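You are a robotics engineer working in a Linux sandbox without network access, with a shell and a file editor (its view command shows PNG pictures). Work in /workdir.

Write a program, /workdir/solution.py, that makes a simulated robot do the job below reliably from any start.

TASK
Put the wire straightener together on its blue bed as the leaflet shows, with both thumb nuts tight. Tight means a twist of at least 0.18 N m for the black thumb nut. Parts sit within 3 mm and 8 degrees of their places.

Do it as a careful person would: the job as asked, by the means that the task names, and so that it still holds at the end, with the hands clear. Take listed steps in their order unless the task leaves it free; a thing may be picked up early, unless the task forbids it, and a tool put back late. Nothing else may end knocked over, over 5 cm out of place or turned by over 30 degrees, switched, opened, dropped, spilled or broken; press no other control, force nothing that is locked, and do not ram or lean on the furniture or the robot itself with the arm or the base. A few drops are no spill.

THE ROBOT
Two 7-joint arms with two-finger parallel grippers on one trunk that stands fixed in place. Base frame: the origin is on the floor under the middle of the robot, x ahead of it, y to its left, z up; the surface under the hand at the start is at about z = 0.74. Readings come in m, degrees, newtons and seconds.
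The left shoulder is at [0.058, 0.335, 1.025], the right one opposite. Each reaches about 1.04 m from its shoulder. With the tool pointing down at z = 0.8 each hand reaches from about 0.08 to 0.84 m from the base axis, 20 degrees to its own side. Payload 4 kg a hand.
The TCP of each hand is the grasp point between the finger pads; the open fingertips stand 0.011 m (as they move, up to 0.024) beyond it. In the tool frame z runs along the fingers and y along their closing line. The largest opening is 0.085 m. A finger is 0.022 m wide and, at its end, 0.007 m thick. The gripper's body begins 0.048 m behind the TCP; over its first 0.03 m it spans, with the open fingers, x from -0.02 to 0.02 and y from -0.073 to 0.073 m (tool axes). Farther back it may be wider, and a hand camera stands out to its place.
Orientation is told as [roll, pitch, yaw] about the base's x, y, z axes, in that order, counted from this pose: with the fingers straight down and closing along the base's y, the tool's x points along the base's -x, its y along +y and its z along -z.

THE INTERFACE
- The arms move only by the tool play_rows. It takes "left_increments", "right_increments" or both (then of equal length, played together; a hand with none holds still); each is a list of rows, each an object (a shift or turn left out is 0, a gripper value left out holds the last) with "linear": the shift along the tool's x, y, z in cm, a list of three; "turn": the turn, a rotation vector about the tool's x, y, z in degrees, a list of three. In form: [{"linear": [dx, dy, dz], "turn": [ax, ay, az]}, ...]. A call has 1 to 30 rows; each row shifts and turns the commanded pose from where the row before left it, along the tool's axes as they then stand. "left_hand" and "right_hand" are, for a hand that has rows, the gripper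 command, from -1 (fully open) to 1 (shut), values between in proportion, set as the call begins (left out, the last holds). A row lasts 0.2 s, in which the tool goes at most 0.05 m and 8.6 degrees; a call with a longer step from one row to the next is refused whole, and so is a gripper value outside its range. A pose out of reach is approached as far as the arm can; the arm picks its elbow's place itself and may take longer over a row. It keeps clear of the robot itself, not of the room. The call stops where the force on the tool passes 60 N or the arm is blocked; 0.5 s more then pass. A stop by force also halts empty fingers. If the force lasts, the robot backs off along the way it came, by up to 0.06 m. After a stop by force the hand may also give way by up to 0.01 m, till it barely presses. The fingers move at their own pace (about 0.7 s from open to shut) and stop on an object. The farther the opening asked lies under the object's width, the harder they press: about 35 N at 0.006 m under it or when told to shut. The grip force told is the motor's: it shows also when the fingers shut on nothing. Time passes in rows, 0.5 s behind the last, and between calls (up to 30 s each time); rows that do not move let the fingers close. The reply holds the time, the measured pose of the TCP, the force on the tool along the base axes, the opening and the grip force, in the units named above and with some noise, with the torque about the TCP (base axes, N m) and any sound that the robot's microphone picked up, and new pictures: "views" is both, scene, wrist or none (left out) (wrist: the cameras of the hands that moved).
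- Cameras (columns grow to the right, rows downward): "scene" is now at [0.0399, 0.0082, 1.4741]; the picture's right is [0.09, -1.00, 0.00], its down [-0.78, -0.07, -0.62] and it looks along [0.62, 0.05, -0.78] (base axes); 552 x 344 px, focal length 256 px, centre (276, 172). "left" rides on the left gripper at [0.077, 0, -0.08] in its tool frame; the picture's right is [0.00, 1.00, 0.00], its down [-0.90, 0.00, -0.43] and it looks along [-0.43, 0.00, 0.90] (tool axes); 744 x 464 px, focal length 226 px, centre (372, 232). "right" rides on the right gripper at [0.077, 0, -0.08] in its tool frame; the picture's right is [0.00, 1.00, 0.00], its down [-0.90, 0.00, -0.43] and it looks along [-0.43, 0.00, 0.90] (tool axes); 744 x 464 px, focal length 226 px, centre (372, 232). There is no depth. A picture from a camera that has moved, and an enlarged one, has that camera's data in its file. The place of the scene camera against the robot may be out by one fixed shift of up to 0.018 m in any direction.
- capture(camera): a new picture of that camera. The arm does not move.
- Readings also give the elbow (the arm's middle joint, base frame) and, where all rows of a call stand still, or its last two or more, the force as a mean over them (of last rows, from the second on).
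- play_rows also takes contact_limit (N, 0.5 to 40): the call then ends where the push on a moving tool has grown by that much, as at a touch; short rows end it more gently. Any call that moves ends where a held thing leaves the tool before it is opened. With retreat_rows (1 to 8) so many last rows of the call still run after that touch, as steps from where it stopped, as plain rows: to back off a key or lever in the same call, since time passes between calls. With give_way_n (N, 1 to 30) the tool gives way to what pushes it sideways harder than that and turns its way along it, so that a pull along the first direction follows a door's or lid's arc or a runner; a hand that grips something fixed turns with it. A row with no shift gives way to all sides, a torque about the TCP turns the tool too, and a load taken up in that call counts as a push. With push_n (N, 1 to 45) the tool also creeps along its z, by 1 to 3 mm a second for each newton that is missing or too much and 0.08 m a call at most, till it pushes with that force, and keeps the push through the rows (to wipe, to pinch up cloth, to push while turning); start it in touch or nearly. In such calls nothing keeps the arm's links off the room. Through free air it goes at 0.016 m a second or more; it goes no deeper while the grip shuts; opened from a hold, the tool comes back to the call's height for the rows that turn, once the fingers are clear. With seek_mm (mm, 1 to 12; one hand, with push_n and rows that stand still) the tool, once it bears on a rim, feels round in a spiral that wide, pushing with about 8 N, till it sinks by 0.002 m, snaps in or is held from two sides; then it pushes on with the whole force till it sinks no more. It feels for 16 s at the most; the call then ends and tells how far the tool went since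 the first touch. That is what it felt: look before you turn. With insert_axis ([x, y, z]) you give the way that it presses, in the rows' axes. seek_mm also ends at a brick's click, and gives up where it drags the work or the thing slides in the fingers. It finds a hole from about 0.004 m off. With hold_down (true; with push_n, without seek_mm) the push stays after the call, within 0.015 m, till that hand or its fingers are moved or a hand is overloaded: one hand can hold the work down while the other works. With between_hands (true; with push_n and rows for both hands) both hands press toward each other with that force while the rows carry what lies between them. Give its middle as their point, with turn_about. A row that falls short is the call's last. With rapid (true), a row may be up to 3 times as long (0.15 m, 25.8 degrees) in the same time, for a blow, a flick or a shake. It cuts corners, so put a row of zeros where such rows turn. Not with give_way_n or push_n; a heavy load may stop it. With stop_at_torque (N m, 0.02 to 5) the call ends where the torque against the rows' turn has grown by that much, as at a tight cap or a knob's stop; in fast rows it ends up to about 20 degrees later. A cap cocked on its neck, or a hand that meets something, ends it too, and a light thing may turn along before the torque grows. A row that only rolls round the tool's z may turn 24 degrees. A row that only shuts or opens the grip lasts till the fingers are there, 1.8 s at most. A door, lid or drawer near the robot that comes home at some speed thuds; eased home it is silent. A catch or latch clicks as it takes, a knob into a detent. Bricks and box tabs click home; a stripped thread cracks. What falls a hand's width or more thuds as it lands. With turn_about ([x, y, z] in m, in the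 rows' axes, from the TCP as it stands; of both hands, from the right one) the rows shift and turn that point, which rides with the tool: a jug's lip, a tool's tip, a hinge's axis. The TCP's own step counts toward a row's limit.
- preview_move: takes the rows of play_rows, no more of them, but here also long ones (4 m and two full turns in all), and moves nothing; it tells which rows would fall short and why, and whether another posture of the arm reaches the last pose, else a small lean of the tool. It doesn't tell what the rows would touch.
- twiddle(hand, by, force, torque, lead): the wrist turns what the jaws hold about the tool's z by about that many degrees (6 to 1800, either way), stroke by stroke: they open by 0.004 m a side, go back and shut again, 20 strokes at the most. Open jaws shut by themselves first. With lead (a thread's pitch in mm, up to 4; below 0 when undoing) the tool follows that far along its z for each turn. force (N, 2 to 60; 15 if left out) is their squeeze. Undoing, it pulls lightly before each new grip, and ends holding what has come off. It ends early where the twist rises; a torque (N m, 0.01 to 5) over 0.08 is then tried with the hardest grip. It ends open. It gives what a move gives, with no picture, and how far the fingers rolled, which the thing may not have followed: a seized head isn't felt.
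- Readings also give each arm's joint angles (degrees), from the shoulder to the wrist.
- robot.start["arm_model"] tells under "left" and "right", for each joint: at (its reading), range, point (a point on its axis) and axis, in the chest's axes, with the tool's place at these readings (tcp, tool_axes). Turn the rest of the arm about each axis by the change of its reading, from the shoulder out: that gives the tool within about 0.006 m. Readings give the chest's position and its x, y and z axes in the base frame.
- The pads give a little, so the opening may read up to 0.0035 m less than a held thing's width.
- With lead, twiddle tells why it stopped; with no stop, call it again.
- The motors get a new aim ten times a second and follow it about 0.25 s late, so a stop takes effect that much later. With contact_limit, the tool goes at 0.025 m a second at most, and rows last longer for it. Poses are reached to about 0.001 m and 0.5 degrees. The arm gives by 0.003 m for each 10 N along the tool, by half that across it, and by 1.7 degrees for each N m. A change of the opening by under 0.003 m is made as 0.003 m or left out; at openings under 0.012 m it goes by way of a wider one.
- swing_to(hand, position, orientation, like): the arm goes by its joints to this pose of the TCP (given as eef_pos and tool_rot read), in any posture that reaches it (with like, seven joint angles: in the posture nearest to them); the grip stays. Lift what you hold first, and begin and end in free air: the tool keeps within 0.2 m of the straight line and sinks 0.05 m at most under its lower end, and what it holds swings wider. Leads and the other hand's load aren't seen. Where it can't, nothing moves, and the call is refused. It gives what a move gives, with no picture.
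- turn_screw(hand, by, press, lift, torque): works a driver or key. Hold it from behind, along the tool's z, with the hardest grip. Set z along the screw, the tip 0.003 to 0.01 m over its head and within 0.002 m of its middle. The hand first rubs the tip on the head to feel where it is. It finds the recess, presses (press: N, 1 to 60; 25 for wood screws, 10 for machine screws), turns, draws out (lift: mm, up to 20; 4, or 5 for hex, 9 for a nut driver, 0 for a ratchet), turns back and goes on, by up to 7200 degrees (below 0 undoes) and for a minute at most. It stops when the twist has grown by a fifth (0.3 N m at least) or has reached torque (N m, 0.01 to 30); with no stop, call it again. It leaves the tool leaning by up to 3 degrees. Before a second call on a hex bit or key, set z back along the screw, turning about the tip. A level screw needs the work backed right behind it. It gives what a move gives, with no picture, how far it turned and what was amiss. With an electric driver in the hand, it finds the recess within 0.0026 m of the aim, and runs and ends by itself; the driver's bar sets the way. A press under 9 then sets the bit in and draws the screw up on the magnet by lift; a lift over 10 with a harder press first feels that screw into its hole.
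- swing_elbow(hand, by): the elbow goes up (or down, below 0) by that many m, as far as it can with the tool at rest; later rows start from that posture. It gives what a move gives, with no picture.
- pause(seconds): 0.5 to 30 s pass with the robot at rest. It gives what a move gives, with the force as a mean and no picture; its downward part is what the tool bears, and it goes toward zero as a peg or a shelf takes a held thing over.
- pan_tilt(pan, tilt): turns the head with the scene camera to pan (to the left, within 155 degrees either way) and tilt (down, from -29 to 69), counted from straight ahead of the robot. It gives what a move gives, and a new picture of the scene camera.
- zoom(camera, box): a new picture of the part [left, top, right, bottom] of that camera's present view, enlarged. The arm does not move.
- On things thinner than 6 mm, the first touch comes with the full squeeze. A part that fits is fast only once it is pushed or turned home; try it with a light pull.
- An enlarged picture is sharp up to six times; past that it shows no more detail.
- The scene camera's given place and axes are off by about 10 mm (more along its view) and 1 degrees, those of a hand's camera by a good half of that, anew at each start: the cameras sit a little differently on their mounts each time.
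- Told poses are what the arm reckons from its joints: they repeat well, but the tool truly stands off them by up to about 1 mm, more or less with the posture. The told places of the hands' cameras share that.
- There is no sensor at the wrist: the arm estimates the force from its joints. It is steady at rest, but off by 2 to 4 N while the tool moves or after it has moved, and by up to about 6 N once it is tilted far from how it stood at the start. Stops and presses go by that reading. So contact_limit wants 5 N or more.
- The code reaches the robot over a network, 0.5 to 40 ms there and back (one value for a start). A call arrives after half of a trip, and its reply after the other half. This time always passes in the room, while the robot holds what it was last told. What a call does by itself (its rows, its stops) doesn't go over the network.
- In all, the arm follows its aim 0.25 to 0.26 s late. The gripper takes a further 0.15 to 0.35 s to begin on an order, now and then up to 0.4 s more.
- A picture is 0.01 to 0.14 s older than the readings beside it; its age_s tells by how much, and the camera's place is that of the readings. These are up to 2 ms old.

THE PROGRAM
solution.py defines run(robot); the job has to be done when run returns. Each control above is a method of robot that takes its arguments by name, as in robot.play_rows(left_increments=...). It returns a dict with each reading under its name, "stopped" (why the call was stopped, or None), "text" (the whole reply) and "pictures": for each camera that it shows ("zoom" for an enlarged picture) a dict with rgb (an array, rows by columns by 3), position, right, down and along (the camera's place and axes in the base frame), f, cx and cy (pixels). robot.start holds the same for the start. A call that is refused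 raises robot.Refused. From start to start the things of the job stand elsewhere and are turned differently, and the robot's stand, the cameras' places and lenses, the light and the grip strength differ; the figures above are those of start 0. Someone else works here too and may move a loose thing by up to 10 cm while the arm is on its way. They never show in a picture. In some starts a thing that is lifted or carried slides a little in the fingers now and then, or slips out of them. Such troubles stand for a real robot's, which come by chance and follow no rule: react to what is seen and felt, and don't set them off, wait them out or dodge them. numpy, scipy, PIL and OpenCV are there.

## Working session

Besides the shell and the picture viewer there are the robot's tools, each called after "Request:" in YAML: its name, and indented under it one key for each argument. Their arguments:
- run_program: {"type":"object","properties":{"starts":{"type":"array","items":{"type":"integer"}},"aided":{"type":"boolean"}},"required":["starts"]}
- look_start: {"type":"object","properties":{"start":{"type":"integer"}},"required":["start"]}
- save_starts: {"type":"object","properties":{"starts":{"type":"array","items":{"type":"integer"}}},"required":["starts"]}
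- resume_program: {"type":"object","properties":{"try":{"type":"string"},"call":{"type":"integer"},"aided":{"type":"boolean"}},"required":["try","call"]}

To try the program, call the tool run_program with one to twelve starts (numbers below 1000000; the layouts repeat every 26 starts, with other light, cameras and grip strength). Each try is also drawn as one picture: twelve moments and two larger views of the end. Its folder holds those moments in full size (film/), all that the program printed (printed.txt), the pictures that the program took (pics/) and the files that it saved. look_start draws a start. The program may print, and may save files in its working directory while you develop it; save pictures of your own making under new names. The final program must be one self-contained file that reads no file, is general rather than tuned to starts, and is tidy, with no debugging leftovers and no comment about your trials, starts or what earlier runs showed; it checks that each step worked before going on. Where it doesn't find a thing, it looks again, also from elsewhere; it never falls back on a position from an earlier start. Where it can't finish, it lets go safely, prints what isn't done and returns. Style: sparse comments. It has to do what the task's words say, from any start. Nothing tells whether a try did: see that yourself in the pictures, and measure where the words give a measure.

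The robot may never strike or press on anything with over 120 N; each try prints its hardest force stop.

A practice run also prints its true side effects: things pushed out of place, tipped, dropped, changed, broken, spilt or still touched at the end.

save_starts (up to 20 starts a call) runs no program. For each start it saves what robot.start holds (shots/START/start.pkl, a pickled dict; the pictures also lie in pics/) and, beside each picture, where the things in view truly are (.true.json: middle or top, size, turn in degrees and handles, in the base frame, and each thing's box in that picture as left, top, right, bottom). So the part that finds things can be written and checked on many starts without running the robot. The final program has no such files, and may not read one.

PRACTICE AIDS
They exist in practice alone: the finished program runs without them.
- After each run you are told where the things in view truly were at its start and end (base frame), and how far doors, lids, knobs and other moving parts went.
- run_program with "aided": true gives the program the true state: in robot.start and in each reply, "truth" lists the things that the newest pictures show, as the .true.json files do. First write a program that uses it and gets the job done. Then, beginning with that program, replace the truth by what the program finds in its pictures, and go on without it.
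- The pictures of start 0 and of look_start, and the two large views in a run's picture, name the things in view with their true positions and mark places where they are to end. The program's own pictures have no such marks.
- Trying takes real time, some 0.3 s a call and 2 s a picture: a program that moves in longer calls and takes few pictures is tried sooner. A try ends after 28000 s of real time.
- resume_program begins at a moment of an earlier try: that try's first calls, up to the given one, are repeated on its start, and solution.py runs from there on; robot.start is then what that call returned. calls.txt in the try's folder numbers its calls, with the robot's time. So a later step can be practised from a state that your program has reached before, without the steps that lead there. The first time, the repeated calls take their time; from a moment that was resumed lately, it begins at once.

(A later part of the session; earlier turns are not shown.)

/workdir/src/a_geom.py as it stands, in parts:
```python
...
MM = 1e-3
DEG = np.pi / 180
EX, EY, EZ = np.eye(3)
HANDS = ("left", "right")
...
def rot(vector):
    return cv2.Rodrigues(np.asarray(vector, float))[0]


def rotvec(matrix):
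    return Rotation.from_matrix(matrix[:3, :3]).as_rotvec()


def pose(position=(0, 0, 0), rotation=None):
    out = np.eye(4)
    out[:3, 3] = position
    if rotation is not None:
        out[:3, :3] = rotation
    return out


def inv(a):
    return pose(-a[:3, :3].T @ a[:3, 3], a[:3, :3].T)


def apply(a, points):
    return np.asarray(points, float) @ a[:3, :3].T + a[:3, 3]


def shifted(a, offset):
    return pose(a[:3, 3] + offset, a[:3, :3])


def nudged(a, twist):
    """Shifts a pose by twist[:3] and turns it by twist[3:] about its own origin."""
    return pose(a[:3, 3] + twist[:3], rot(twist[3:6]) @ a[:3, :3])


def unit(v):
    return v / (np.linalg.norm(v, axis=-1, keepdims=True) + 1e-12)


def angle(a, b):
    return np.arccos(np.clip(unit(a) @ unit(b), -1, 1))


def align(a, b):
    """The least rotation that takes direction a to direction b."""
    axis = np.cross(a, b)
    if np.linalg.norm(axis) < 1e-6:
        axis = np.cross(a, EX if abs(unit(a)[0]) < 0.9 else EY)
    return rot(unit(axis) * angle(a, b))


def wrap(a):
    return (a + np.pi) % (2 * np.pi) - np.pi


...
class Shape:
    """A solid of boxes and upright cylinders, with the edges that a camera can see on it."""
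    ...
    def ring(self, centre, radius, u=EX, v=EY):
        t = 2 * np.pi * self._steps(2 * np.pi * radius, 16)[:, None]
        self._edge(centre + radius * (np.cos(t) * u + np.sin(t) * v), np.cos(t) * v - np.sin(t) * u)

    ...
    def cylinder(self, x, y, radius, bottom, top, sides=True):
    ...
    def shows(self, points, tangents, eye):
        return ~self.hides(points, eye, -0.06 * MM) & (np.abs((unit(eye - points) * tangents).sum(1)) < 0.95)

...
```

View /workdir/pics/m1.png

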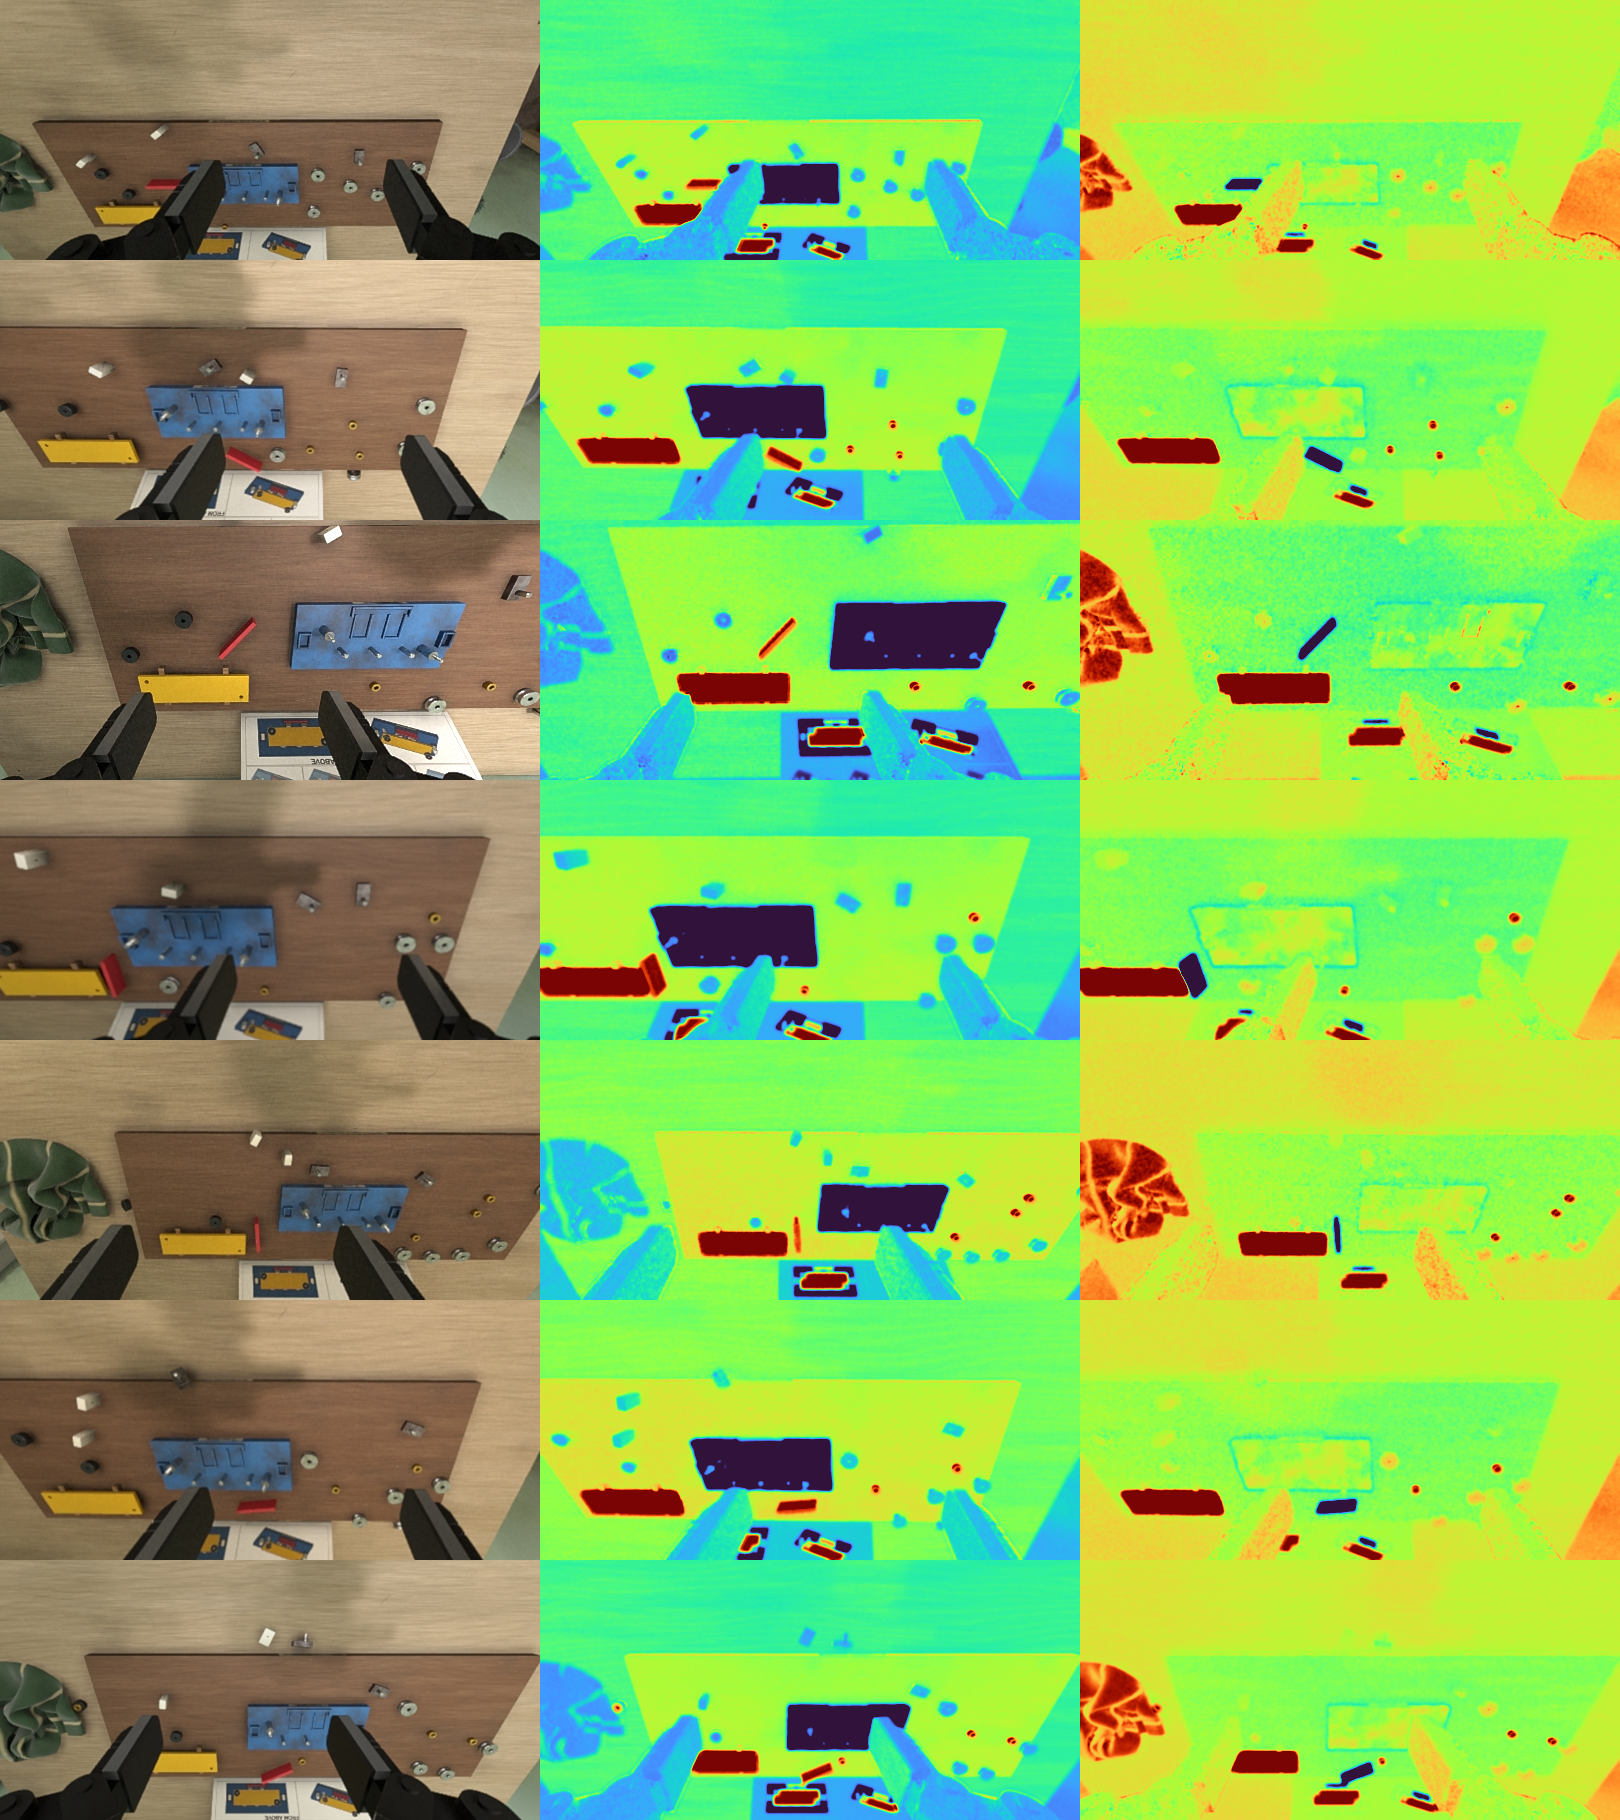

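```bash
cd /workdir; cat > src/b_shapes.py <<'EOF'


def add_pin(shape, x, y, radius, bottom, top, chamfer):
    shape.cylinder(x, y, radius, bottom, top - chamfer)
    shape.cylinder(x, y, radius - chamfer, top - chamfer, top, sides=False)
    for z, r in ((top, radius - chamfer), (top - chamfer, radius), (bottom, radius)):
        shape.ring((x, y, z), r)


def add_wall(shape, a, b, outward, thickness, height, chamfer):
    a, b, outward = (np.r_[v, 0.0] for v in (a, b, outward))
    shape.box(a, b + outward * thickness + EZ * (height - chamfer), edges=False)
    shape.box(a + outward * chamfer, b + outward * thickness + EZ * height, edges=False)
    for out, z in ((0, 0), (0, height - chamfer), (chamfer, height), (thickness, height), (thickness, 0)):
        shape.line(a + outward * out + EZ * z, b + outward * out + EZ * z)


def add_bush(shape, radius, bottom, top, bore, ends=(-1, 1), chamfer=0.6):
    """A chamfered disc on the z axis, with the mouth of its bore at the given ends."""
    shape.cylinder(0, 0, radius, bottom + chamfer, top - chamfer)
    shape.cylinder(0, 0, radius - chamfer, bottom, top, sides=False)
    for end, z in ((-1, bottom), (1, top)):
        shape.ring((0, 0, z - end * chamfer), radius)
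        if end in ends:
            shape.ring((0, 0, z), radius - chamfer)
            shape.ring((0, 0, z - 0.05 * end * chamfer), bore)


BED_SIZE = np.array([112, 250, 17.5])
PINS = [(17, -50), (17, 0), (17, 50)]
POSTS = [(-17, -81), (17, 81)]
POST_TOP, STUD_TOP = 26.5, 42.5


def bed_shape():
    """The bed's frame lies in the middle of its top face; x points from the bar's slot to the fixed pins."""
    s = Shape(3)
    s.box(BED_SIZE * (-0.5, -0.5, -1), BED_SIZE * (0.5, 0.5, 0), round_off=0.35)
    for x, y in PINS:
        add_pin(s, x, y, 3.97, 0, 26.1, 1.2)
    for x, y in POSTS:
        s.cylinder(x, y, 6.97, 0, POST_TOP)
        s.cylinder(x, y, 3, POST_TOP, STUD_TOP - 1)
        for z, r in ((0, 6.97), (POST_TOP, 6.97), (STUD_TOP, 2)):
            s.ring((x, y, z), r)
    for side, j in itertools.product((-1, 1), repeat=2):
        add_wall(s, (-41.3, 25 * side + 10.45 * j), (-4.7, 25 * side + 10.45 * j), (0, j), 3.1, 5, 1)
        add_wall(s, (-10.3, 110 * side + 6.35 * j), (10.3, 110 * side + 6.35 * j), (0, j), 3.1, 9, 1.2)
        add_wall(s, (10.3 * j, 110 * side - 6.35), (10.3 * j, 110 * side + 6.35), (j, 0), 3.1, 9, 1.2)
    for side in (-1, 1):
        add_wall(s, (-4.7, 25 * side - 10.45), (-4.7, 25 * side + 10.45), (1, 0), 3.1, 5, 1)
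        add_wall(s, (-49.2, 40.45 * side), (-37.6, 40.45 * side), (0, side), 4.05, 6, 1)
    add_wall(s, (-49.2, -40.45), (-49.2, 40.45), (-1, 0), 4.05, 6, 1)
    return s


def part_shapes():
    """Each part's frame lies in the middle of its underside, with z up as it is fitted."""
    s = {name: Shape(1.2) for name in ("block", "spacer", "roller", "guide", "nut")}
    s.update(bar=Shape(2.5), plate=Shape(4))
    s["block"].box((-18, -10, 0), (18, 10, 10), round_off=0.22)
    add_pin(s["block"], 6.2, 0, 3.97, 9.8, 26, 1.2)
    s["bar"].box((-3.5, -40, 0), (3.5, 40, 26), round_off=0.12)
    add_bush(s["spacer"], 7.97, 0, 10, 4.55)
    add_bush(s["roller"], 15.95, 0, 5, 4.55, ends=(-1,))
    add_bush(s["roller"], 15.95, 9, 14, 4.55, ends=(1,))
    s["roller"].cylinder(0, 0, 13.5, 5, 9, sides=False)
    s["guide"].box((-10, -6, 0), (10, 6, 30), round_off=0.22)
    add_bush(s["nut"], 12.96, 3.6, 16, 3.6, ends=(1,))
    add_bush(s["nut"], 8, 0, 4.2, 3.5, ends=(-1,))
    s["plate"].box((-27.95, -93.9, 0), (27.95, 93.9, 6))
    for side in (-1, 1):
        s["guide"].ring((0, 5.78 * side, 17), 1.9, EX, EZ)
    for (x, y), z in itertools.product(POSTS, (0, 6)):
        s["plate"].ring((x, y, z), 3.65)
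    return s


def finger_tip(opening):
    """How far the fingertips stand beyond the TCP (mm) at an opening (mm)."""
    return np.sqrt(57.15 ** 2 - (opening / 2 - 4.9) ** 2) - 32.5


def gripper_shape(opening):
    s, half, tip = Shape(), opening / 2, finger_tip(opening)
    for side in (-1, 1):
        for x, y0, y1, z0, z1 in ((11, half, half + 7.2, tip - 37.5, tip),
                                  (7.5, half + 7, half + 12.3, tip - 38, tip - 4.5),
                                  (19.5, half, half + 14, tip - 52, tip - 37),
                                  (14, half + 14, half + 31, tip - 56, tip - 42),
                                  (19.5, max(half - 17, 0), min(half + 42, 74), -55, tip - 52)):
            s.box((-x, side * y0, z0), (x, side * y1, z1), edges=False)
    for low, high in (((-20, -74, -100), (20, 74, -48)), ((-60, -21, -124), (-20, 21, -83)),
                      ((36, -14, -126), (96, 14, -84)), ((30, -49, -175), (74, 49, -132))):
        s.box(low, high, edges=False)
    s.cylinder(0, 0, 41, -340, -98, sides=False)
    return s


BED = bed_shape()
SHAPES = part_shapes()


class Thing:
    def __init__(self, kind, at, shape=None):
        self.kind, self.at, self.shape = kind, at, shape or SHAPES[kind]
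        low, high = self.shape.hull.min(0), self.shape.hull.max(0)
        self.middle, self.radius = (low + high) / 2, np.linalg.norm(high - low) / 2

    @property
    def centre(self):
        return apply(self.at, self.middle)

    @property
    def hull(self):
        return apply(self.at, self.shape.hull)

    def hides(self, points, eye, grow=0.5 * MM):
        rays = unit(points - eye)
        off = self.centre - eye
        near = off @ off - (rays @ off) ** 2 < (self.radius + 2 * grow) ** 2
        if near.any():
            back = inv(self.at)
            near[near] = self.shape.hides(apply(back, points[near]), apply(back, eye), grow)
        return near
EOF
cat > src/c_vision.py <<'EOF'


# ---------------------------------------------------------------- pictures

class Shot:
    """A picture of a hand camera, with the place that it was taken from."""

    def __init__(self, picture, arm):
        u, _, v = np.linalg.svd(np.stack([picture[k] for k in ("right", "down", "along")], 1))
        self.arm, self.told = arm, pose(picture["position"], u @ v)
        self.f, self.principal = picture["f"], np.array([picture["cx"], picture["cy"]]) - 0.5
        self.rgb = np.asarray(picture["rgb"])
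        self.size = np.array(self.rgb.shape[1::-1])
        self.tone = cv2.GaussianBlur(np.log(self.rgb.astype(np.float32) + 16), (0, 0), 0.8)
        self.tool = self.told @ inv(arm.bracket)
        self.gripper = Thing("gripper", self.tool, gripper_shape(arm.opening))
        self.gripper.shape.boxes = self.gripper.shape.boxes[:-2]

    @property
    def camera(self):
        return self.told @ self.arm.mount

    @property
    def eye(self):
        return self.camera[:3, 3]

    def project(self, points, camera=None):
        q = apply(inv(self.camera if camera is None else camera), points)
        return q[..., :2] / np.maximum(q[..., 2:], 1e-3) * self.f + self.principal

    def on_level(self, pixels, z):
        flat = (np.asarray(pixels, float) - self.principal) / self.f
        rays = np.concatenate([flat, np.ones_like(flat[..., :1])], -1) @ self.camera[:3, :3].T
        return self.eye + rays * (z - self.eye[2]) / np.minimum(rays[..., 2:], -1e-3)

    def pixel_size(self, point):
        return max(apply(inv(self.camera), point)[2], 0.01) / self.f

    def frames(self, points, border=4):
        uv = self.project(points)
        return ((uv > border) & (uv < self.size - 1 - border)).all(-1)

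    def outline(self, thing, others=()):
        """The thing's edge points (in its own frame) that are in sight, with their pixels and normals."""
        eye = apply(inv(thing.at), self.eye)
        local, tangents = thing.shape.edges(eye)
        points = apply(thing.at, local)
        seen = self.frames(points)
        seen[seen] = thing.shape.shows(local[seen], tangents[seen], eye)
        for other in (self.gripper, *others):
            if other is not thing:
                seen[seen] = ~other.hides(points[seen], self.eye)
        uv = self.project(points[seen])
        along = unit(self.project(apply(thing.at, local[seen] + 1e-4 * tangents[seen])) - uv)
        return local[seen], uv, along[:, ::-1] * (1, -1)

    def edges_near(self, uv, normals, reach):
        """For each pixel the offset along its normal to the likeliest edge, and how distinct that is (0 to 1)."""
        steps = np.arange(-int(reach) - 3, int(reach) + 4)
        profile = 0
        for aside in range(-2, 3):
            grid = (uv + aside * normals[:, ::-1] * (1, -1))[:, None] + steps[:, None] * normals[:, None]
            profile = profile + cv2.remap(self.tone, grid.astype(np.float32), None, cv2.INTER_LINEAR,
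                                          borderMode=cv2.BORDER_REPLICATE) / 5
        slope = np.linalg.norm(profile[:, 2:] - profile[:, :-2], axis=2) / 2
        before, here, after = slope[:, :-2], slope[:, 1:-1], slope[:, 2:]
        peak = (here >= before) & (here > after)
        merit = peak * here / (here + 0.04) * np.exp(-(steps[2:-2] / reach) ** 2)
        best = np.arange(len(uv)), merit.argmax(1)
        fine = 0.5 * (before - after)[best] / np.minimum((before - 2 * here + after)[best], -1e-6)
        strength = (here * peak)[best] ** 2
        return steps[2:-2][best[1]] + fine * peak[best], strength / (strength + 0.025 ** 2)


def matches(thing, shot, others, reach):
    local, uv, normals = shot.outline(thing, others)
    if not len(local):
        return local, uv, normals, np.zeros(0), 1.0
    pixels = np.clip(reach / shot.pixel_size(thing.centre), 2, 30)
    offsets, weights = shot.edges_near(uv, normals, pixels)
    return local, uv + offsets[:, None] * normals, normals, weights, 0.3 * pixels


def agreement(thing, shots, others=()):
    """The share of the thing's edges in sight that the pictures show where they should be."""
    scores = [np.zeros(0)]
    for shot in shots:
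        local, targets, normals, weights, _ = matches(thing, shot, others, 0.5 * MM)
        miss = ((shot.project(apply(thing.at, local)) - targets) * normals).sum(1)
        scores.append(weights * np.exp(-(miss / max(0.45 * MM / shot.pixel_size(thing.centre), 1.3)) ** 2))
    scores = np.concatenate(scores)
    return scores.sum() / (len(scores) + 3)


def refine(thing, shots, slack, others=(), reaches=(2, 1.2, 0.7, 0.4), axes=np.eye(3)):
    """Pulls a thing's pose onto the edges in the pictures.

    slack holds how far it may be from its present pose: three shifts (mm) and three turns (degrees) on the axes.
    """
    start, first = thing.centre, thing.at[:3, :3]
    frame = np.kron(np.eye(2), axes)
    stiffness = frame @ np.diag((np.array(slack) * np.repeat([MM, DEG], 3)) ** -2.0) @ frame.T
    for reach in reaches:
        found = [matches(thing, shot, others, reach * MM) for shot in shots]
        for _ in range(3):
            normal = stiffness.copy()
            gradient = stiffness @ np.r_[thing.centre - start, rotvec(thing.at[:3, :3] @ first.T)]
            for shot, (local, targets, normals, weights, spread) in zip(shots, found):
                points, camera = apply(thing.at, local), shot.camera
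                q = apply(inv(camera), points)
                miss = ((shot.project(points) - targets) * normals).sum(1)
                pull = np.c_[normals, -(normals * q[:, :2]).sum(1) / q[:, 2]] * shot.f / q[:, 2:] @ camera[:3, :3].T
                rows = np.c_[pull, np.cross(points - thing.centre, pull)]
                trust = 0.25 * weights / (spread ** 2 + miss ** 2)
                normal += rows.T @ (trust[:, None] * rows)
                gradient += rows.T @ (trust * miss)
            step = -np.linalg.solve(normal, gradient)
            pivot = pose(thing.centre)
            thing.at = nudged(pivot, step) @ inv(pivot) @ thing.at
    return agreement(thing, shots, others)


class EdgeMap:
    """A coarse map of a picture's edges by direction, to try many poses of a thing quickly."""

    def __init__(self, shot, near, grain, search):
        self.shot = shot
        self.scale = min(1.0, shot.pixel_size(near) / grain)
        self.search = int(np.ceil(search / shot.pixel_size(near) * self.scale))
        small = cv2.resize(shot.tone, None, fx=self.scale, fy=self.scale, interpolation=cv2.INTER_AREA)
        gx, gy = cv2.Sobel(small, -1, 1, 0) / 8, cv2.Sobel(small, -1, 0, 1) / 8
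        whole = (gx ** 2 + gy ** 2).sum(2) + 1e-9
        maps = []
        for a in np.arange(8) * np.pi / 8:
            power = ((gx * np.cos(a) + gy * np.sin(a)) ** 2).sum(2)
            maps.append(cv2.GaussianBlur((power / whole) ** 3 * power / (power + 0.05 ** 2), (0, 0), 0.7))
        self.maps = np.pad(np.array(maps, np.float32), ((0, 0), *[(self.search + 1,) * 2] * 2))

    def slide(self, thing, others=()):
        """Shifts a thing on its level to where its edges fit best, and tells how well."""
        _, uv, normals = self.shot.outline(thing, others)
        bins = np.round(np.arctan2(normals[:, 1], normals[:, 0]) * 8 / np.pi).astype(int) % 8
        corner = np.round((uv + 0.5) * self.scale + 0.5).astype(int)
        side = 2 * self.search + 1
        windows = np.lib.stride_tricks.sliding_window_view(self.maps, (side, side), (1, 2))
        total = windows[bins, corner[:, 1], corner[:, 0]].sum(0) / (len(uv) + 3)
        row, column = np.unravel_index(total.argmax(), total.shape)
        centre = thing.centre
        pixel = self.shot.project(centre) + (np.array([column, row]) - self.search) / self.scale
        thing.at = shifted(thing.at, self.shot.on_level(pixel, centre[2]) - centre)
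        return total.max()


def calibrate(arm, bed, shots, reaches):
    """Finds how the camera sits on the hand, and where the bed is, from pictures of the bed."""
    first = bed.at
    slack = np.r_[[8 * MM] * 3, [0.8 * DEG] * 3, [20 * MM] * 3, 0.3 * DEG, 0.3 * DEG, 5 * DEG,
                  ([0.25 * MM] * 3 + [0.04 * DEG] * 3) * len(shots)]
    x = np.zeros(len(slack))
    x[:6] = np.r_[arm.mount[:3, 3], rotvec(arm.mount)] / slack[:6]

    def unpack(x):
        v = (x * slack).reshape(-1, 6)
        return pose(v[0, :3], rot(v[0, 3:])), nudged(first, v[1]), v[2:]

    def misses(x):
        mount, at, errors = unpack(x)
        out = [x, at[:2, 2] / (0.3 * DEG)]
        for shot, error, (local, targets, normals, weights, spread) in zip(shots, errors, found):
            seen = shot.project(apply(at, local), nudged(shot.told @ mount, error))
            miss = ((seen - targets) * normals).sum(1) / spread
            out.append(0.5 * weights * np.sign(miss) * np.sqrt(np.log1p(miss ** 2)))
        return np.concatenate(out)

    for reach in reaches:
        found = [matches(Thing("bed", shot.bed, BED), shot, (), reach * MM) for shot in shots]
        x = least_squares(misses, x, max_nfev=12).x
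    arm.mount, bed.at, _ = unpack(x)
EOF
python3 - <<'EOF'
s=open('/workdir/src/c_vision.py').read()
i=s.index("def calibrate(")
s=s[:i]+'''def calibrate(arm, sightings, bed):
    """Finds how the camera sits on the hand, and where the bed is, from shots with their matches on the bed."""
    slack = np.r_[[8 * MM] * 3, [0.8 * DEG] * 3, [20 * MM] * 3, [5 * DEG] * 3,
                  ([0.25 * MM] * 3 + [0.04 * DEG] * 3) * len(sightings)]

    def unpack(x):
        v = (x * slack).reshape(-1, 6)
        return pose(v[0, :3], rot(v[0, 3:])), nudged(bed, v[1]), v[2:]

    def misses(x, robust):
        mount, at, errors = unpack(x)
        out = [x, at[:2, 2] / (0.15 * DEG)]
        for error, (shot, (local, targets, normals, weights, spread)) in zip(errors, sightings):
            seen = shot.project(apply(at, local), nudged(shot.told @ mount, error))
            miss = ((seen - targets) * normals).sum(1) / spread
            out.append(0.5 * weights * (np.sign(miss) * np.sqrt(np.log1p(miss ** 2)) if robust else miss))
        return np.concatenate(out)

    x = np.zeros(len(slack))
    for robust in (False, True):
        x = least_squares(misses, x, args=(robust,), max_nfev=15).x
    arm.mount, bed, _ = unpack(x)
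    return bed


def warmth(shot):
    """Red over blue, which hardly changes in shadow: wood is warm, steel and plastic are not."""
    return shot.tone[..., 0] - shot.tone[..., 2]


def sight_bed(shot, level):
    """Looks for the bed by its colour and size; gives it with how well its edges agree."""
    blue = cv2.morphologyEx((warmth(shot) < -0.15).astype(np.uint8), cv2.MORPH_OPEN, np.ones((3, 3)))
    best = 0.0, None
    for contour in cv2.findContours(blue, cv2.RETR_EXTERNAL, cv2.CHAIN_APPROX_NONE)[0]:
        points = shot.on_level(contour[:, 0], level)[:, :2] / MM
        centre, size, turn = cv2.minAreaRect(points.astype(np.float32))
        if not (0.85 < max(size) / BED_SIZE[1] < 1.2 and 0.8 < min(size) / BED_SIZE[0] < 1.35):
            continue
        yaw = turn * DEG + (np.pi / 2 if size[0] > size[1] else 0)
        centre = np.r_[np.array(centre) * MM, level]
        edges, tries = EdgeMap(shot, centre, 1.0 * MM, 15 * MM), []
        for flip, turn, rise in itertools.product((0, np.pi), (-2, -1, 0, 1, 2), range(-15, 16, 3)):
            along = (centre - shot.eye) * rise * MM / (level - shot.eye[2])
            bed = Thing("bed", pose(centre + along, rot(EZ * (yaw + flip + turn * DEG))), BED)
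            tries.append((edges.slide(bed), bed))
        for _, bed in sorted(tries, key=lambda t: -t[0])[:3]:
            best = max(best, (refine(bed, [shot], (9, 9, 9, 2, 2, 2)), bed), key=lambda t: t[0])
    return best
'''
open('/workdir/src/c_vision.py','w').write(s)
EOF
cat > src/e_arm.py <<'EOF'


# ---------------------------------------------------------------- arms

DOWN = np.diag([-1.0, 1.0, -1.0])
UPPER_ARM, FOREARM, HAND = 0.4208, 0.3143, 0.3094
FULL_OPENING = 85.2


def aimed(direction, spin):
    """The tool's axes when it points in a direction, spun about the vertical before it leans."""
    return align(-EZ, direction) @ rot(EZ * spin) @ DOWN


def spin_of(tool):
    flat = align(-EZ, tool[:3, 2]).T @ tool[:3, :3] @ DOWN
    return np.arctan2(flat[1, 0], flat[0, 0])


def glide(start, goal, laps=0, step=0.048):
    """Poses, one for each row, from start to goal; laps adds whole turns to the spin."""
    spin = wrap(spin_of(goal) - spin_of(start)) + 2 * np.pi * laps
    turn = np.hypot(spin, angle(start[:3, 2], goal[:3, 2])) + 0.15 * angle(start[:3, 2], goal[:3, 2])
    count = int(max(np.linalg.norm(goal[:3, 3] - start[:3, 3]) / step, turn / (7.8 * DEG))) + 1
    mixes = [(t, (1 - t) * start + t * goal) for t in np.arange(1, count + 1) / count]
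    lean = rotvec(align(start[:3, 2], goal[:3, 2]))
    return [pose(mix[:3, 3], aimed(rot(lean * t) @ start[:3, 2], spin_of(start) + t * spin)) for t, mix in mixes]


def as_rows(start, poses):
    steps = [inv(a) @ b for a, b in zip([start] + poses, poses)]
    return [{"linear": (s[:3, 3] * 100).tolist(), "turn": (rotvec(s) / DEG).tolist()} for s in steps]


class Arm:
    def __init__(self, robot, name, readings):
        self.robot, self.name, self.readings = robot, name, readings
        self.side = 1 if name == "left" else -1
        model, picture = robot.start["arm_model"][name], robot.start["pictures"][name]
        self.shoulder = np.array(readings["chest position"]) + np.r_[model["point"][0][:2], model["point"][1][2]]
        tool_axes, points, axes = (np.array(model[k]) for k in ("tool_axes", "point", "axis"))
        self.roll_sense = np.sign(axes[6] @ tool_axes[2])
        hinge = tool_axes @ np.cross(points[5] - points[3], tool_axes[2])
        self.roll_zero = model["at"][6] * DEG + self.roll_sense * np.arctan2(hinge[1], hinge[0])
        self.mount, self.bracket = np.eye(4), np.eye(4)
        self.bracket = inv(self.tool) @ Shot(picture, self).told
        self.native = picture["f"], np.array([picture["cx"], picture["cy"]]), np.array(picture["rgb"].shape[1::-1])

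    def read(self, what):
        return self.readings[f"{self.name}_{what}"]

    @property
    def tool(self):
        return pose(self.read("eef_pos"), Rotation.from_euler("xyz", self.read("tool_rot"), True).as_matrix() @ DOWN)

    @property
    def opening(self):
        return self.read("gripper_width") / MM

    @property
    def roll(self):
        return self.read("joint angles")[6] * DEG

    @property
    def camera(self):
        """The camera's pose in the tool frame."""
        return self.bracket @ self.mount

    def posture(self, tools):
        """For tool poses: the reach to spare, the bend of the wrist and the angle of the last joint."""
        z = tools[:, :3, 2]
        span = tools[:, :3, 3] - HAND * z - self.shoulder
        length, line = np.linalg.norm(span, axis=1, keepdims=True), unit(span)
        out = unit(np.cross(EZ, line))
        bulge = np.cos(35 * DEG) * np.cross(line, out) + np.sin(35 * DEG) * self.side * out
        along = (length ** 2 + UPPER_ARM ** 2 - FOREARM ** 2) / (2 * length)
        forearm = unit(span - along * line - np.sqrt(np.maximum(UPPER_ARM ** 2 - along ** 2, 0)) * bulge)
        hinge = np.einsum("nij,ni->nj", tools[:, :3, :3], np.cross(forearm, z))
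        roll = wrap(self.roll_zero - self.roll_sense * np.arctan2(hinge[:, 1], hinge[:, 0]))
        return UPPER_ARM + FOREARM - length[:, 0], np.arccos(np.clip((forearm * z).sum(1), -1, 1)), roll

    def strain(self, tools):
        """A cost for each tool pose that grows toward the arm's limits and is infinite past them."""
        spare, bend, roll = self.posture(tools)
        cost = (np.maximum(0.035 - spare, 0) / 0.02) ** 2 + (np.maximum(np.abs(roll) / DEG - 115, 0) / 30) ** 2
        cost += (np.maximum(35 - bend / DEG, 0) / 15) ** 2 + (np.maximum(bend / DEG - 95, 0) / 12) ** 2
        beyond = (spare < 0.006) | (spare > 0.4) | (bend > 112 * DEG) | (np.abs(roll) > 165 * DEG)
        return np.where(beyond, np.inf, cost)

    def call(self, control, **arguments):
        reply = getattr(self.robot, control)(**arguments)
        self.readings.update(reply)
        return reply

    def follow(self, poses, **options):
        """Plays the poses as rows; tells why it was stopped, if it was."""
        rows = as_rows(self.tool, poses)
        for first in range(0, len(rows), 30):
            reply = self.call("play_rows", **{f"{self.name}_increments": rows[first:first + 30]}, **options)
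            if reply["stopped"]:
                return reply["stopped"]
        return None

    def move(self, goal, step=0.048, **options):
        return self.follow(glide(self.tool, goal, step=step), **options)

    def reaches(self, poses):
        """Asks the robot whether the arm can follow the poses from where it is."""
        stride = len(poses) // 30 + 1
        rows = as_rows(self.tool, poses[::-1][::stride][::-1])
        try:
            return "fall short" not in self.robot.preview_move(**{f"{self.name}_increments": rows})["text"]
        except self.robot.Refused:
            return False

    def grip_command(self, opening):
        return {f"{self.name}_hand": float(np.clip(1 - 2 * opening / FULL_OPENING, -1, 1))}

    def grip(self, opening):
        self.call("play_rows", **{f"{self.name}_increments": [{}]}, **self.grip_command(opening))

    def snap(self, points=None):
        """A picture of the hand's camera, enlarged to show the points."""
        if points is None:
            return Shot(self.robot.capture(camera=self.name)["pictures"][self.name], self)
        f, principal, size = self.native
        q = apply(inv(self.tool @ self.camera), points)
        uv = np.clip(q[:, :2] / np.maximum(q[:, 2:], 0.01) * f + principal, 0, size)
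        half = size / 2 * np.clip(((uv.max(0) - uv.min(0)) / size).max(), 1 / 6, 1)
        middle = np.clip((uv.max(0) + uv.min(0)) / 2, half, size - half)
        box = [int(round(v)) for v in (*(middle - half), *(middle + half))]
        return Shot(self.robot.zoom(camera=self.name, box=box)["pictures"]["zoom"], self)
EOF
cat > dev/t_survey.py <<'EOF'


def run(robot):
    import time, pickle
    t0=time.time()
    readings=dict(robot.start); arms=[Arm(robot,h,readings) for h in HANDS]
    level=0.775; log=[]
    def keep(tag,s): log.append(dict(tag=tag,hand=s.arm.name,rgb=s.rgb,told=s.told,f=s.f,principal=s.principal,opening=s.arm.opening))
    def go(arm,goal):
        best=min((glide(arm.tool,goal,k) for k in(-1,0,1)),key=lambda p:np.abs((lambda r:r-r[0]+arm.roll)(np.unwrap(arm.posture(np.array([arm.tool]+p))[2]))).max())
        ok=arm.reaches(best); s=arm.follow(best); sp,be,ro=arm.posture(goal[None])
        print(arm.name,ok,s,'pred',(sp*1000).round(),(be/DEG).round(),(ro/DEG).round(),'J',arm.read('joint angles'),'err',((arm.tool-goal)[:3,3]*1000).round(1))
    guess=None
    for arm in arms:
        go(arm,pose((0.33,arm.side*0.40,1.0),DOWN))
    for arm in arms:
        go(arm,pose((0.52,arm.side*0.05,1.0),aimed(unit(np.array([0.1,0,-1])),0)))
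        s=arm.snap(); keep('first',s); sc,bed=sight_bed(s,level); print('bed',sc,bed.at[:3,3],rotvec(bed.at)/DEG)
        sight=[]
        for lean,heading,spin in((-10,0,0),(28,0,0),(28,-50,60),(28,50,90),(25,0,160),(5,0,100)):
            out=np.arctan2(*(bed.centre-arm.shoulder)[1::-1])+heading*DEG*arm.side
            d=np.array([np.sin(lean*DEG)*np.cos(out),np.sin(lean*DEG)*np.sin(out),-np.cos(lean*DEG)])
            R=aimed(d,spin*DEG*arm.side); look=R@arm.camera[:3,:3]@unit(np.array([0,-0.15,1]))
            T=pose(bed.centre-look*0.24-R@arm.camera[:3,3],R); T[2,3]=max(T[2,3],0.89)
            while arm.posture(T[None])[0][0]<0.02: T=shifted(T,-0.01*unit((T[:3,3]-arm.shoulder)*[1,1,0]))
            go(arm,T); s=arm.snap(apply(bed.at,BED.hull*[1.25,1.12,1])); keep('cal',s)
            sc,b=sight_bed(s,level)
            if b is None: print('no bed'); continue
            print('   ',round(sc,2),b.at[:3,3].round(4),(rotvec(b.at)/DEG).round(2)); sight.append((s,matches(b,s,(),0.4*MM)))
        bed.at=calibrate(arm,sight,bed.at)
        print('CAL',arm.name,(arm.mount[:3,3]*1000).round(2),(rotvec(arm.mount)/DEG).round(2),'bed',bed.at[:3,3].round(4),(rotvec(bed.at)/DEG).round(2),[round(agreement(bed,[s]),2) for s,_ in sight],time.time()-t0)
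        log.append(dict(tag='mount',hand=arm.name,mount=arm.mount,bracket=arm.bracket,bed=bed.at))
        for y in (0.10,0.36):
            T=pose(bed.centre*[1,1,0]+[-0.03,arm.side*y,0.98],aimed(unit(np.array([0.15,0,-1])),0))
            go(arm,T); keep('wide',arm.snap())
            for dx in(-0.12,0.10):
                c=bed.centre*[1,1,0]+[dx,arm.side*y,0.76]
                keep('tile',arm.snap(c+np.array([[-0.12,-0.17,0],[0.12,0.17,0],[-0.12,0.17,0],[0.12,-0.17,0]])))
        go(arm,pose((0.33,arm.side*0.40,1.0),DOWN))
    pickle.dump(log,open('log.pk','wb')); print('real',time.time()-t0)
EOF
cat > build.sh <<'EOF'
#!/bin/bash
cd /workdir; cat "$@" > solution.py; python3 -c "import ast;ast.parse(open('solution.py').read())"
EOF
chmod +x build.sh; ./build.sh src/a_geom.py src/b_shapes.py src/c_vision.py src/e_arm.py dev/t_survey.py
```

```text
(no output)
```

Request:
run_program:
  starts: [1]

```text
start 1: the program ran to its end; ended at 106 s after 72 calls; force stops 0; side effects: none; picture: runs/007_start1/film.png
truly, at the start (base frame, m): slide block middle [0.611, 0.094, 0.771], turned -63.0 degrees; white wire guide middle [0.558, -0.101, 0.773], turned -145.0 degrees; slide block middle [0.629, 0.325, 0.771], turned -90.0 degrees; white wire guide middle [0.63, -0.286, 0.773], turned 39.0 degrees; brass spacer middle [0.858, -0.019, 0.763], turned 91.0 degrees; brass spacer middle [0.732, 0.452, 0.763], turned 44.0 degrees; brass spacer middle [0.772, 0.453, 0.763], turned 9.0 degrees; grooved roller middle [0.799, 0.223, 0.765], turned -9.0 degrees; grooved roller middle [0.679, 0.232, 0.765], turned 15.0 degrees; grooved roller middle [0.714, 0.311, 0.765], turned -72.0 degrees; grooved roller middle [0.741, 0.38, 0.765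], turned 122.0 degrees; grooved roller middle [0.66, 0.465, 0.765], turned 175.0 degrees; red setting bar middle [0.7, -0.13, 0.771], turned -90.0 degrees; yellow keeper plate middle [0.8, -0.23, 0.773], turned -90.0 degrees; black thumb nut middle [0.735, -0.232, 0.766], turned -65.0 degrees; black thumb nut middle [0.672, -0.273, 0.766], turned 129.0 degrees
truly, at the end (base frame, m): slide block middle [0.611, 0.094, 0.771], turned -63.0 degrees; white wire guide middle [0.558, -0.101, 0.773], turned -145.0 degrees; slide block middle [0.629, 0.325, 0.771], turned -90.0 degrees; white wire guide middle [0.63, -0.286, 0.773], turned 39.0 degrees; brass spacer middle [0.858, -0.019, 0.763], turned 91.0 degrees; brass spacer middle [0.732, 0.452, 0.763], turned 44.0 degrees; brass spacer middle [0.772, 0.453, 0.763], turned 9.0 degrees; grooved roller middle [0.799, 0.223, 0.765], turned -9.0 degrees; grooved roller middle [0.679, 0.232, 0.765], turned 15.0 degrees; grooved roller middle [0.714, 0.311, 0.765], turned -72.0 degrees; grooved roller middle [0.741, 0.38, 0.765], turned 122.0 degrees; grooved roller middle [0.66, 0.465, 0.765], turned 175.0 degrees; red setting bar middle [0.7, -0.13, 0.771], turned -90.0 degrees; yellow keeper plate middle [0.8, -0.23, 0.773], turned -90.0 degrees; black thumb nut middle [0.735, -0.232, 0.766], turned -65.0 degrees; black thumb nut middle [0.672, -0.273, 0.766], turned 129.0 degrees
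[ 0.2  0.3 -0.3]
    0.79 [0.7104 0.0627 0.7702] [-0.06 -0.56  0.27]
left True None pred [49.] [83.] [45.] J [14.2, 56.8, -28.1, 41.0, 24.1, 81.1, 47.7] err [ 0.5 -0.5  0.6]
    0.76 [0.71   0.0584 0.7693] [-0.48 -0.41  0.08]
CAL left [ 3.91  2.2  -4.62] [-0.54  0.2   0.14] bed [0.7044 0.06   0.7747] [-0.03 -0.05  0.05] [np.float64(0.66), np.float64(0.69), np.float64(0.73), np.float64(0.74), np.float64(0.75), np.float64(0.76)] 61.022945165634155
left True None pred [87.] [79.] [146.] J [-2.0, 49.5, -47.6, 56.1, 39.4, 79.4, 143.3] err [-0.5  0.1 -0.6]
left True None pred [103.] [76.] [170.] J [-30.7, 48.2, -51.6, 60.9, 37.7, 76.9, 167.0] err [-0.2  0.   1.2]
left True None pred [337.] [72.] [161.] J [-89.9, 22.7, -96.7, 114.6, 24.3, 70.0, 163.8] err [0.3 0.  0.4]
right True None pred [150.] [78.] [123.] J [5.2, 39.3, -53.1, 74.1, 35.6, 78.0, 122.7] err [ 0.2 -1.7  0.2]
bed 0.7589057225298744 [0.69683448 0.06097437 0.78029368] [0.93116884 0.54224439 0.85595445]
right True None pred [29.] [102.] [139.] J [21.1, 62.8, -46.0, 32.2, 37.6, 102.8, 136.0] err [-0.9  0.6 -0.4]
    0.83 [0.6993 0.0606 0.7846] [0.4  1.03 0.06]
right True None pred [171.] [45.] [113.] J [7.4, 46.9, -45.2, 78.8, 49.8, 43.7, 115.2] err [0.6 0.9 1. ]
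    0.81 [0.6946 0.0575 0.7809] [0.26 0.86 0.68]
right True None pred [81.] [61.] [96.] J [-1.4, 59.7, -48.8, 53.7, 19.4, 62.1, 90.4] err [-0.  -0.3 -0. ]
    0.77 [0.7001 0.0617 0.7863] [ 1.15 -0.07  0.27]
right True None pred [86.] [77.] [20.] J [40.1, 51.7, -14.9, 56.5, 41.4, 66.4, 26.6] err [ 0.6  0.2 -0.6]
    0.81 [0.7005 0.0699 0.7826] [ 0.82 -0.39  0.79]
right True None pred [158.] [49.] [-44.] J [23.8, 40.6, -14.0, 77.0, 14.9, 39.0, -22.3] err [-0.9  0.4  0.1]
    0.82 [0.7081 0.062  0.7877] [-0.09 -1.14  0.  ]
right True None pred [27.] [89.] [40.] J [25.1, 59.9, -26.1, 31.3, 23.1, 86.2, 42.0] err [ 0.5 -0.1 -0.1]
    0.78 [0.7053 0.0684 0.7863] [ 0.86 -0.59  0.25]
CAL right [ 3.15 -1.64 11.77] [-1.01 -0.48 -0.02] bed [0.7057 0.0608 0.7752] [-0.01 -0.02  0.05] [np.float64(0.82), np.float64(0.81), np.float64(0.77), np.float64(0.79), np.float64(0.75), np.float64(0.73)] 121.60979795455933
right True None pred [44.] [86.] [141.] J [15.6, 55.3, -40.6, 39.1, 37.8, 86.4, 139.8] err [-0.3  0.   0. ]
right True None pred [108.] [76.] [157.] J [-17.1, 45.8, -45.8, 62.4, 34.8, 75.2, 156.6] err [-0.5 -0.6  0.7]
right True None pred [337.] [72.] [161.] J [-93.3, 14.9, -91.5, 114.8, 16.2, 66.2, 175.3] err [ 0.5  0.6 -0.5]
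real 135.27561926841736
```

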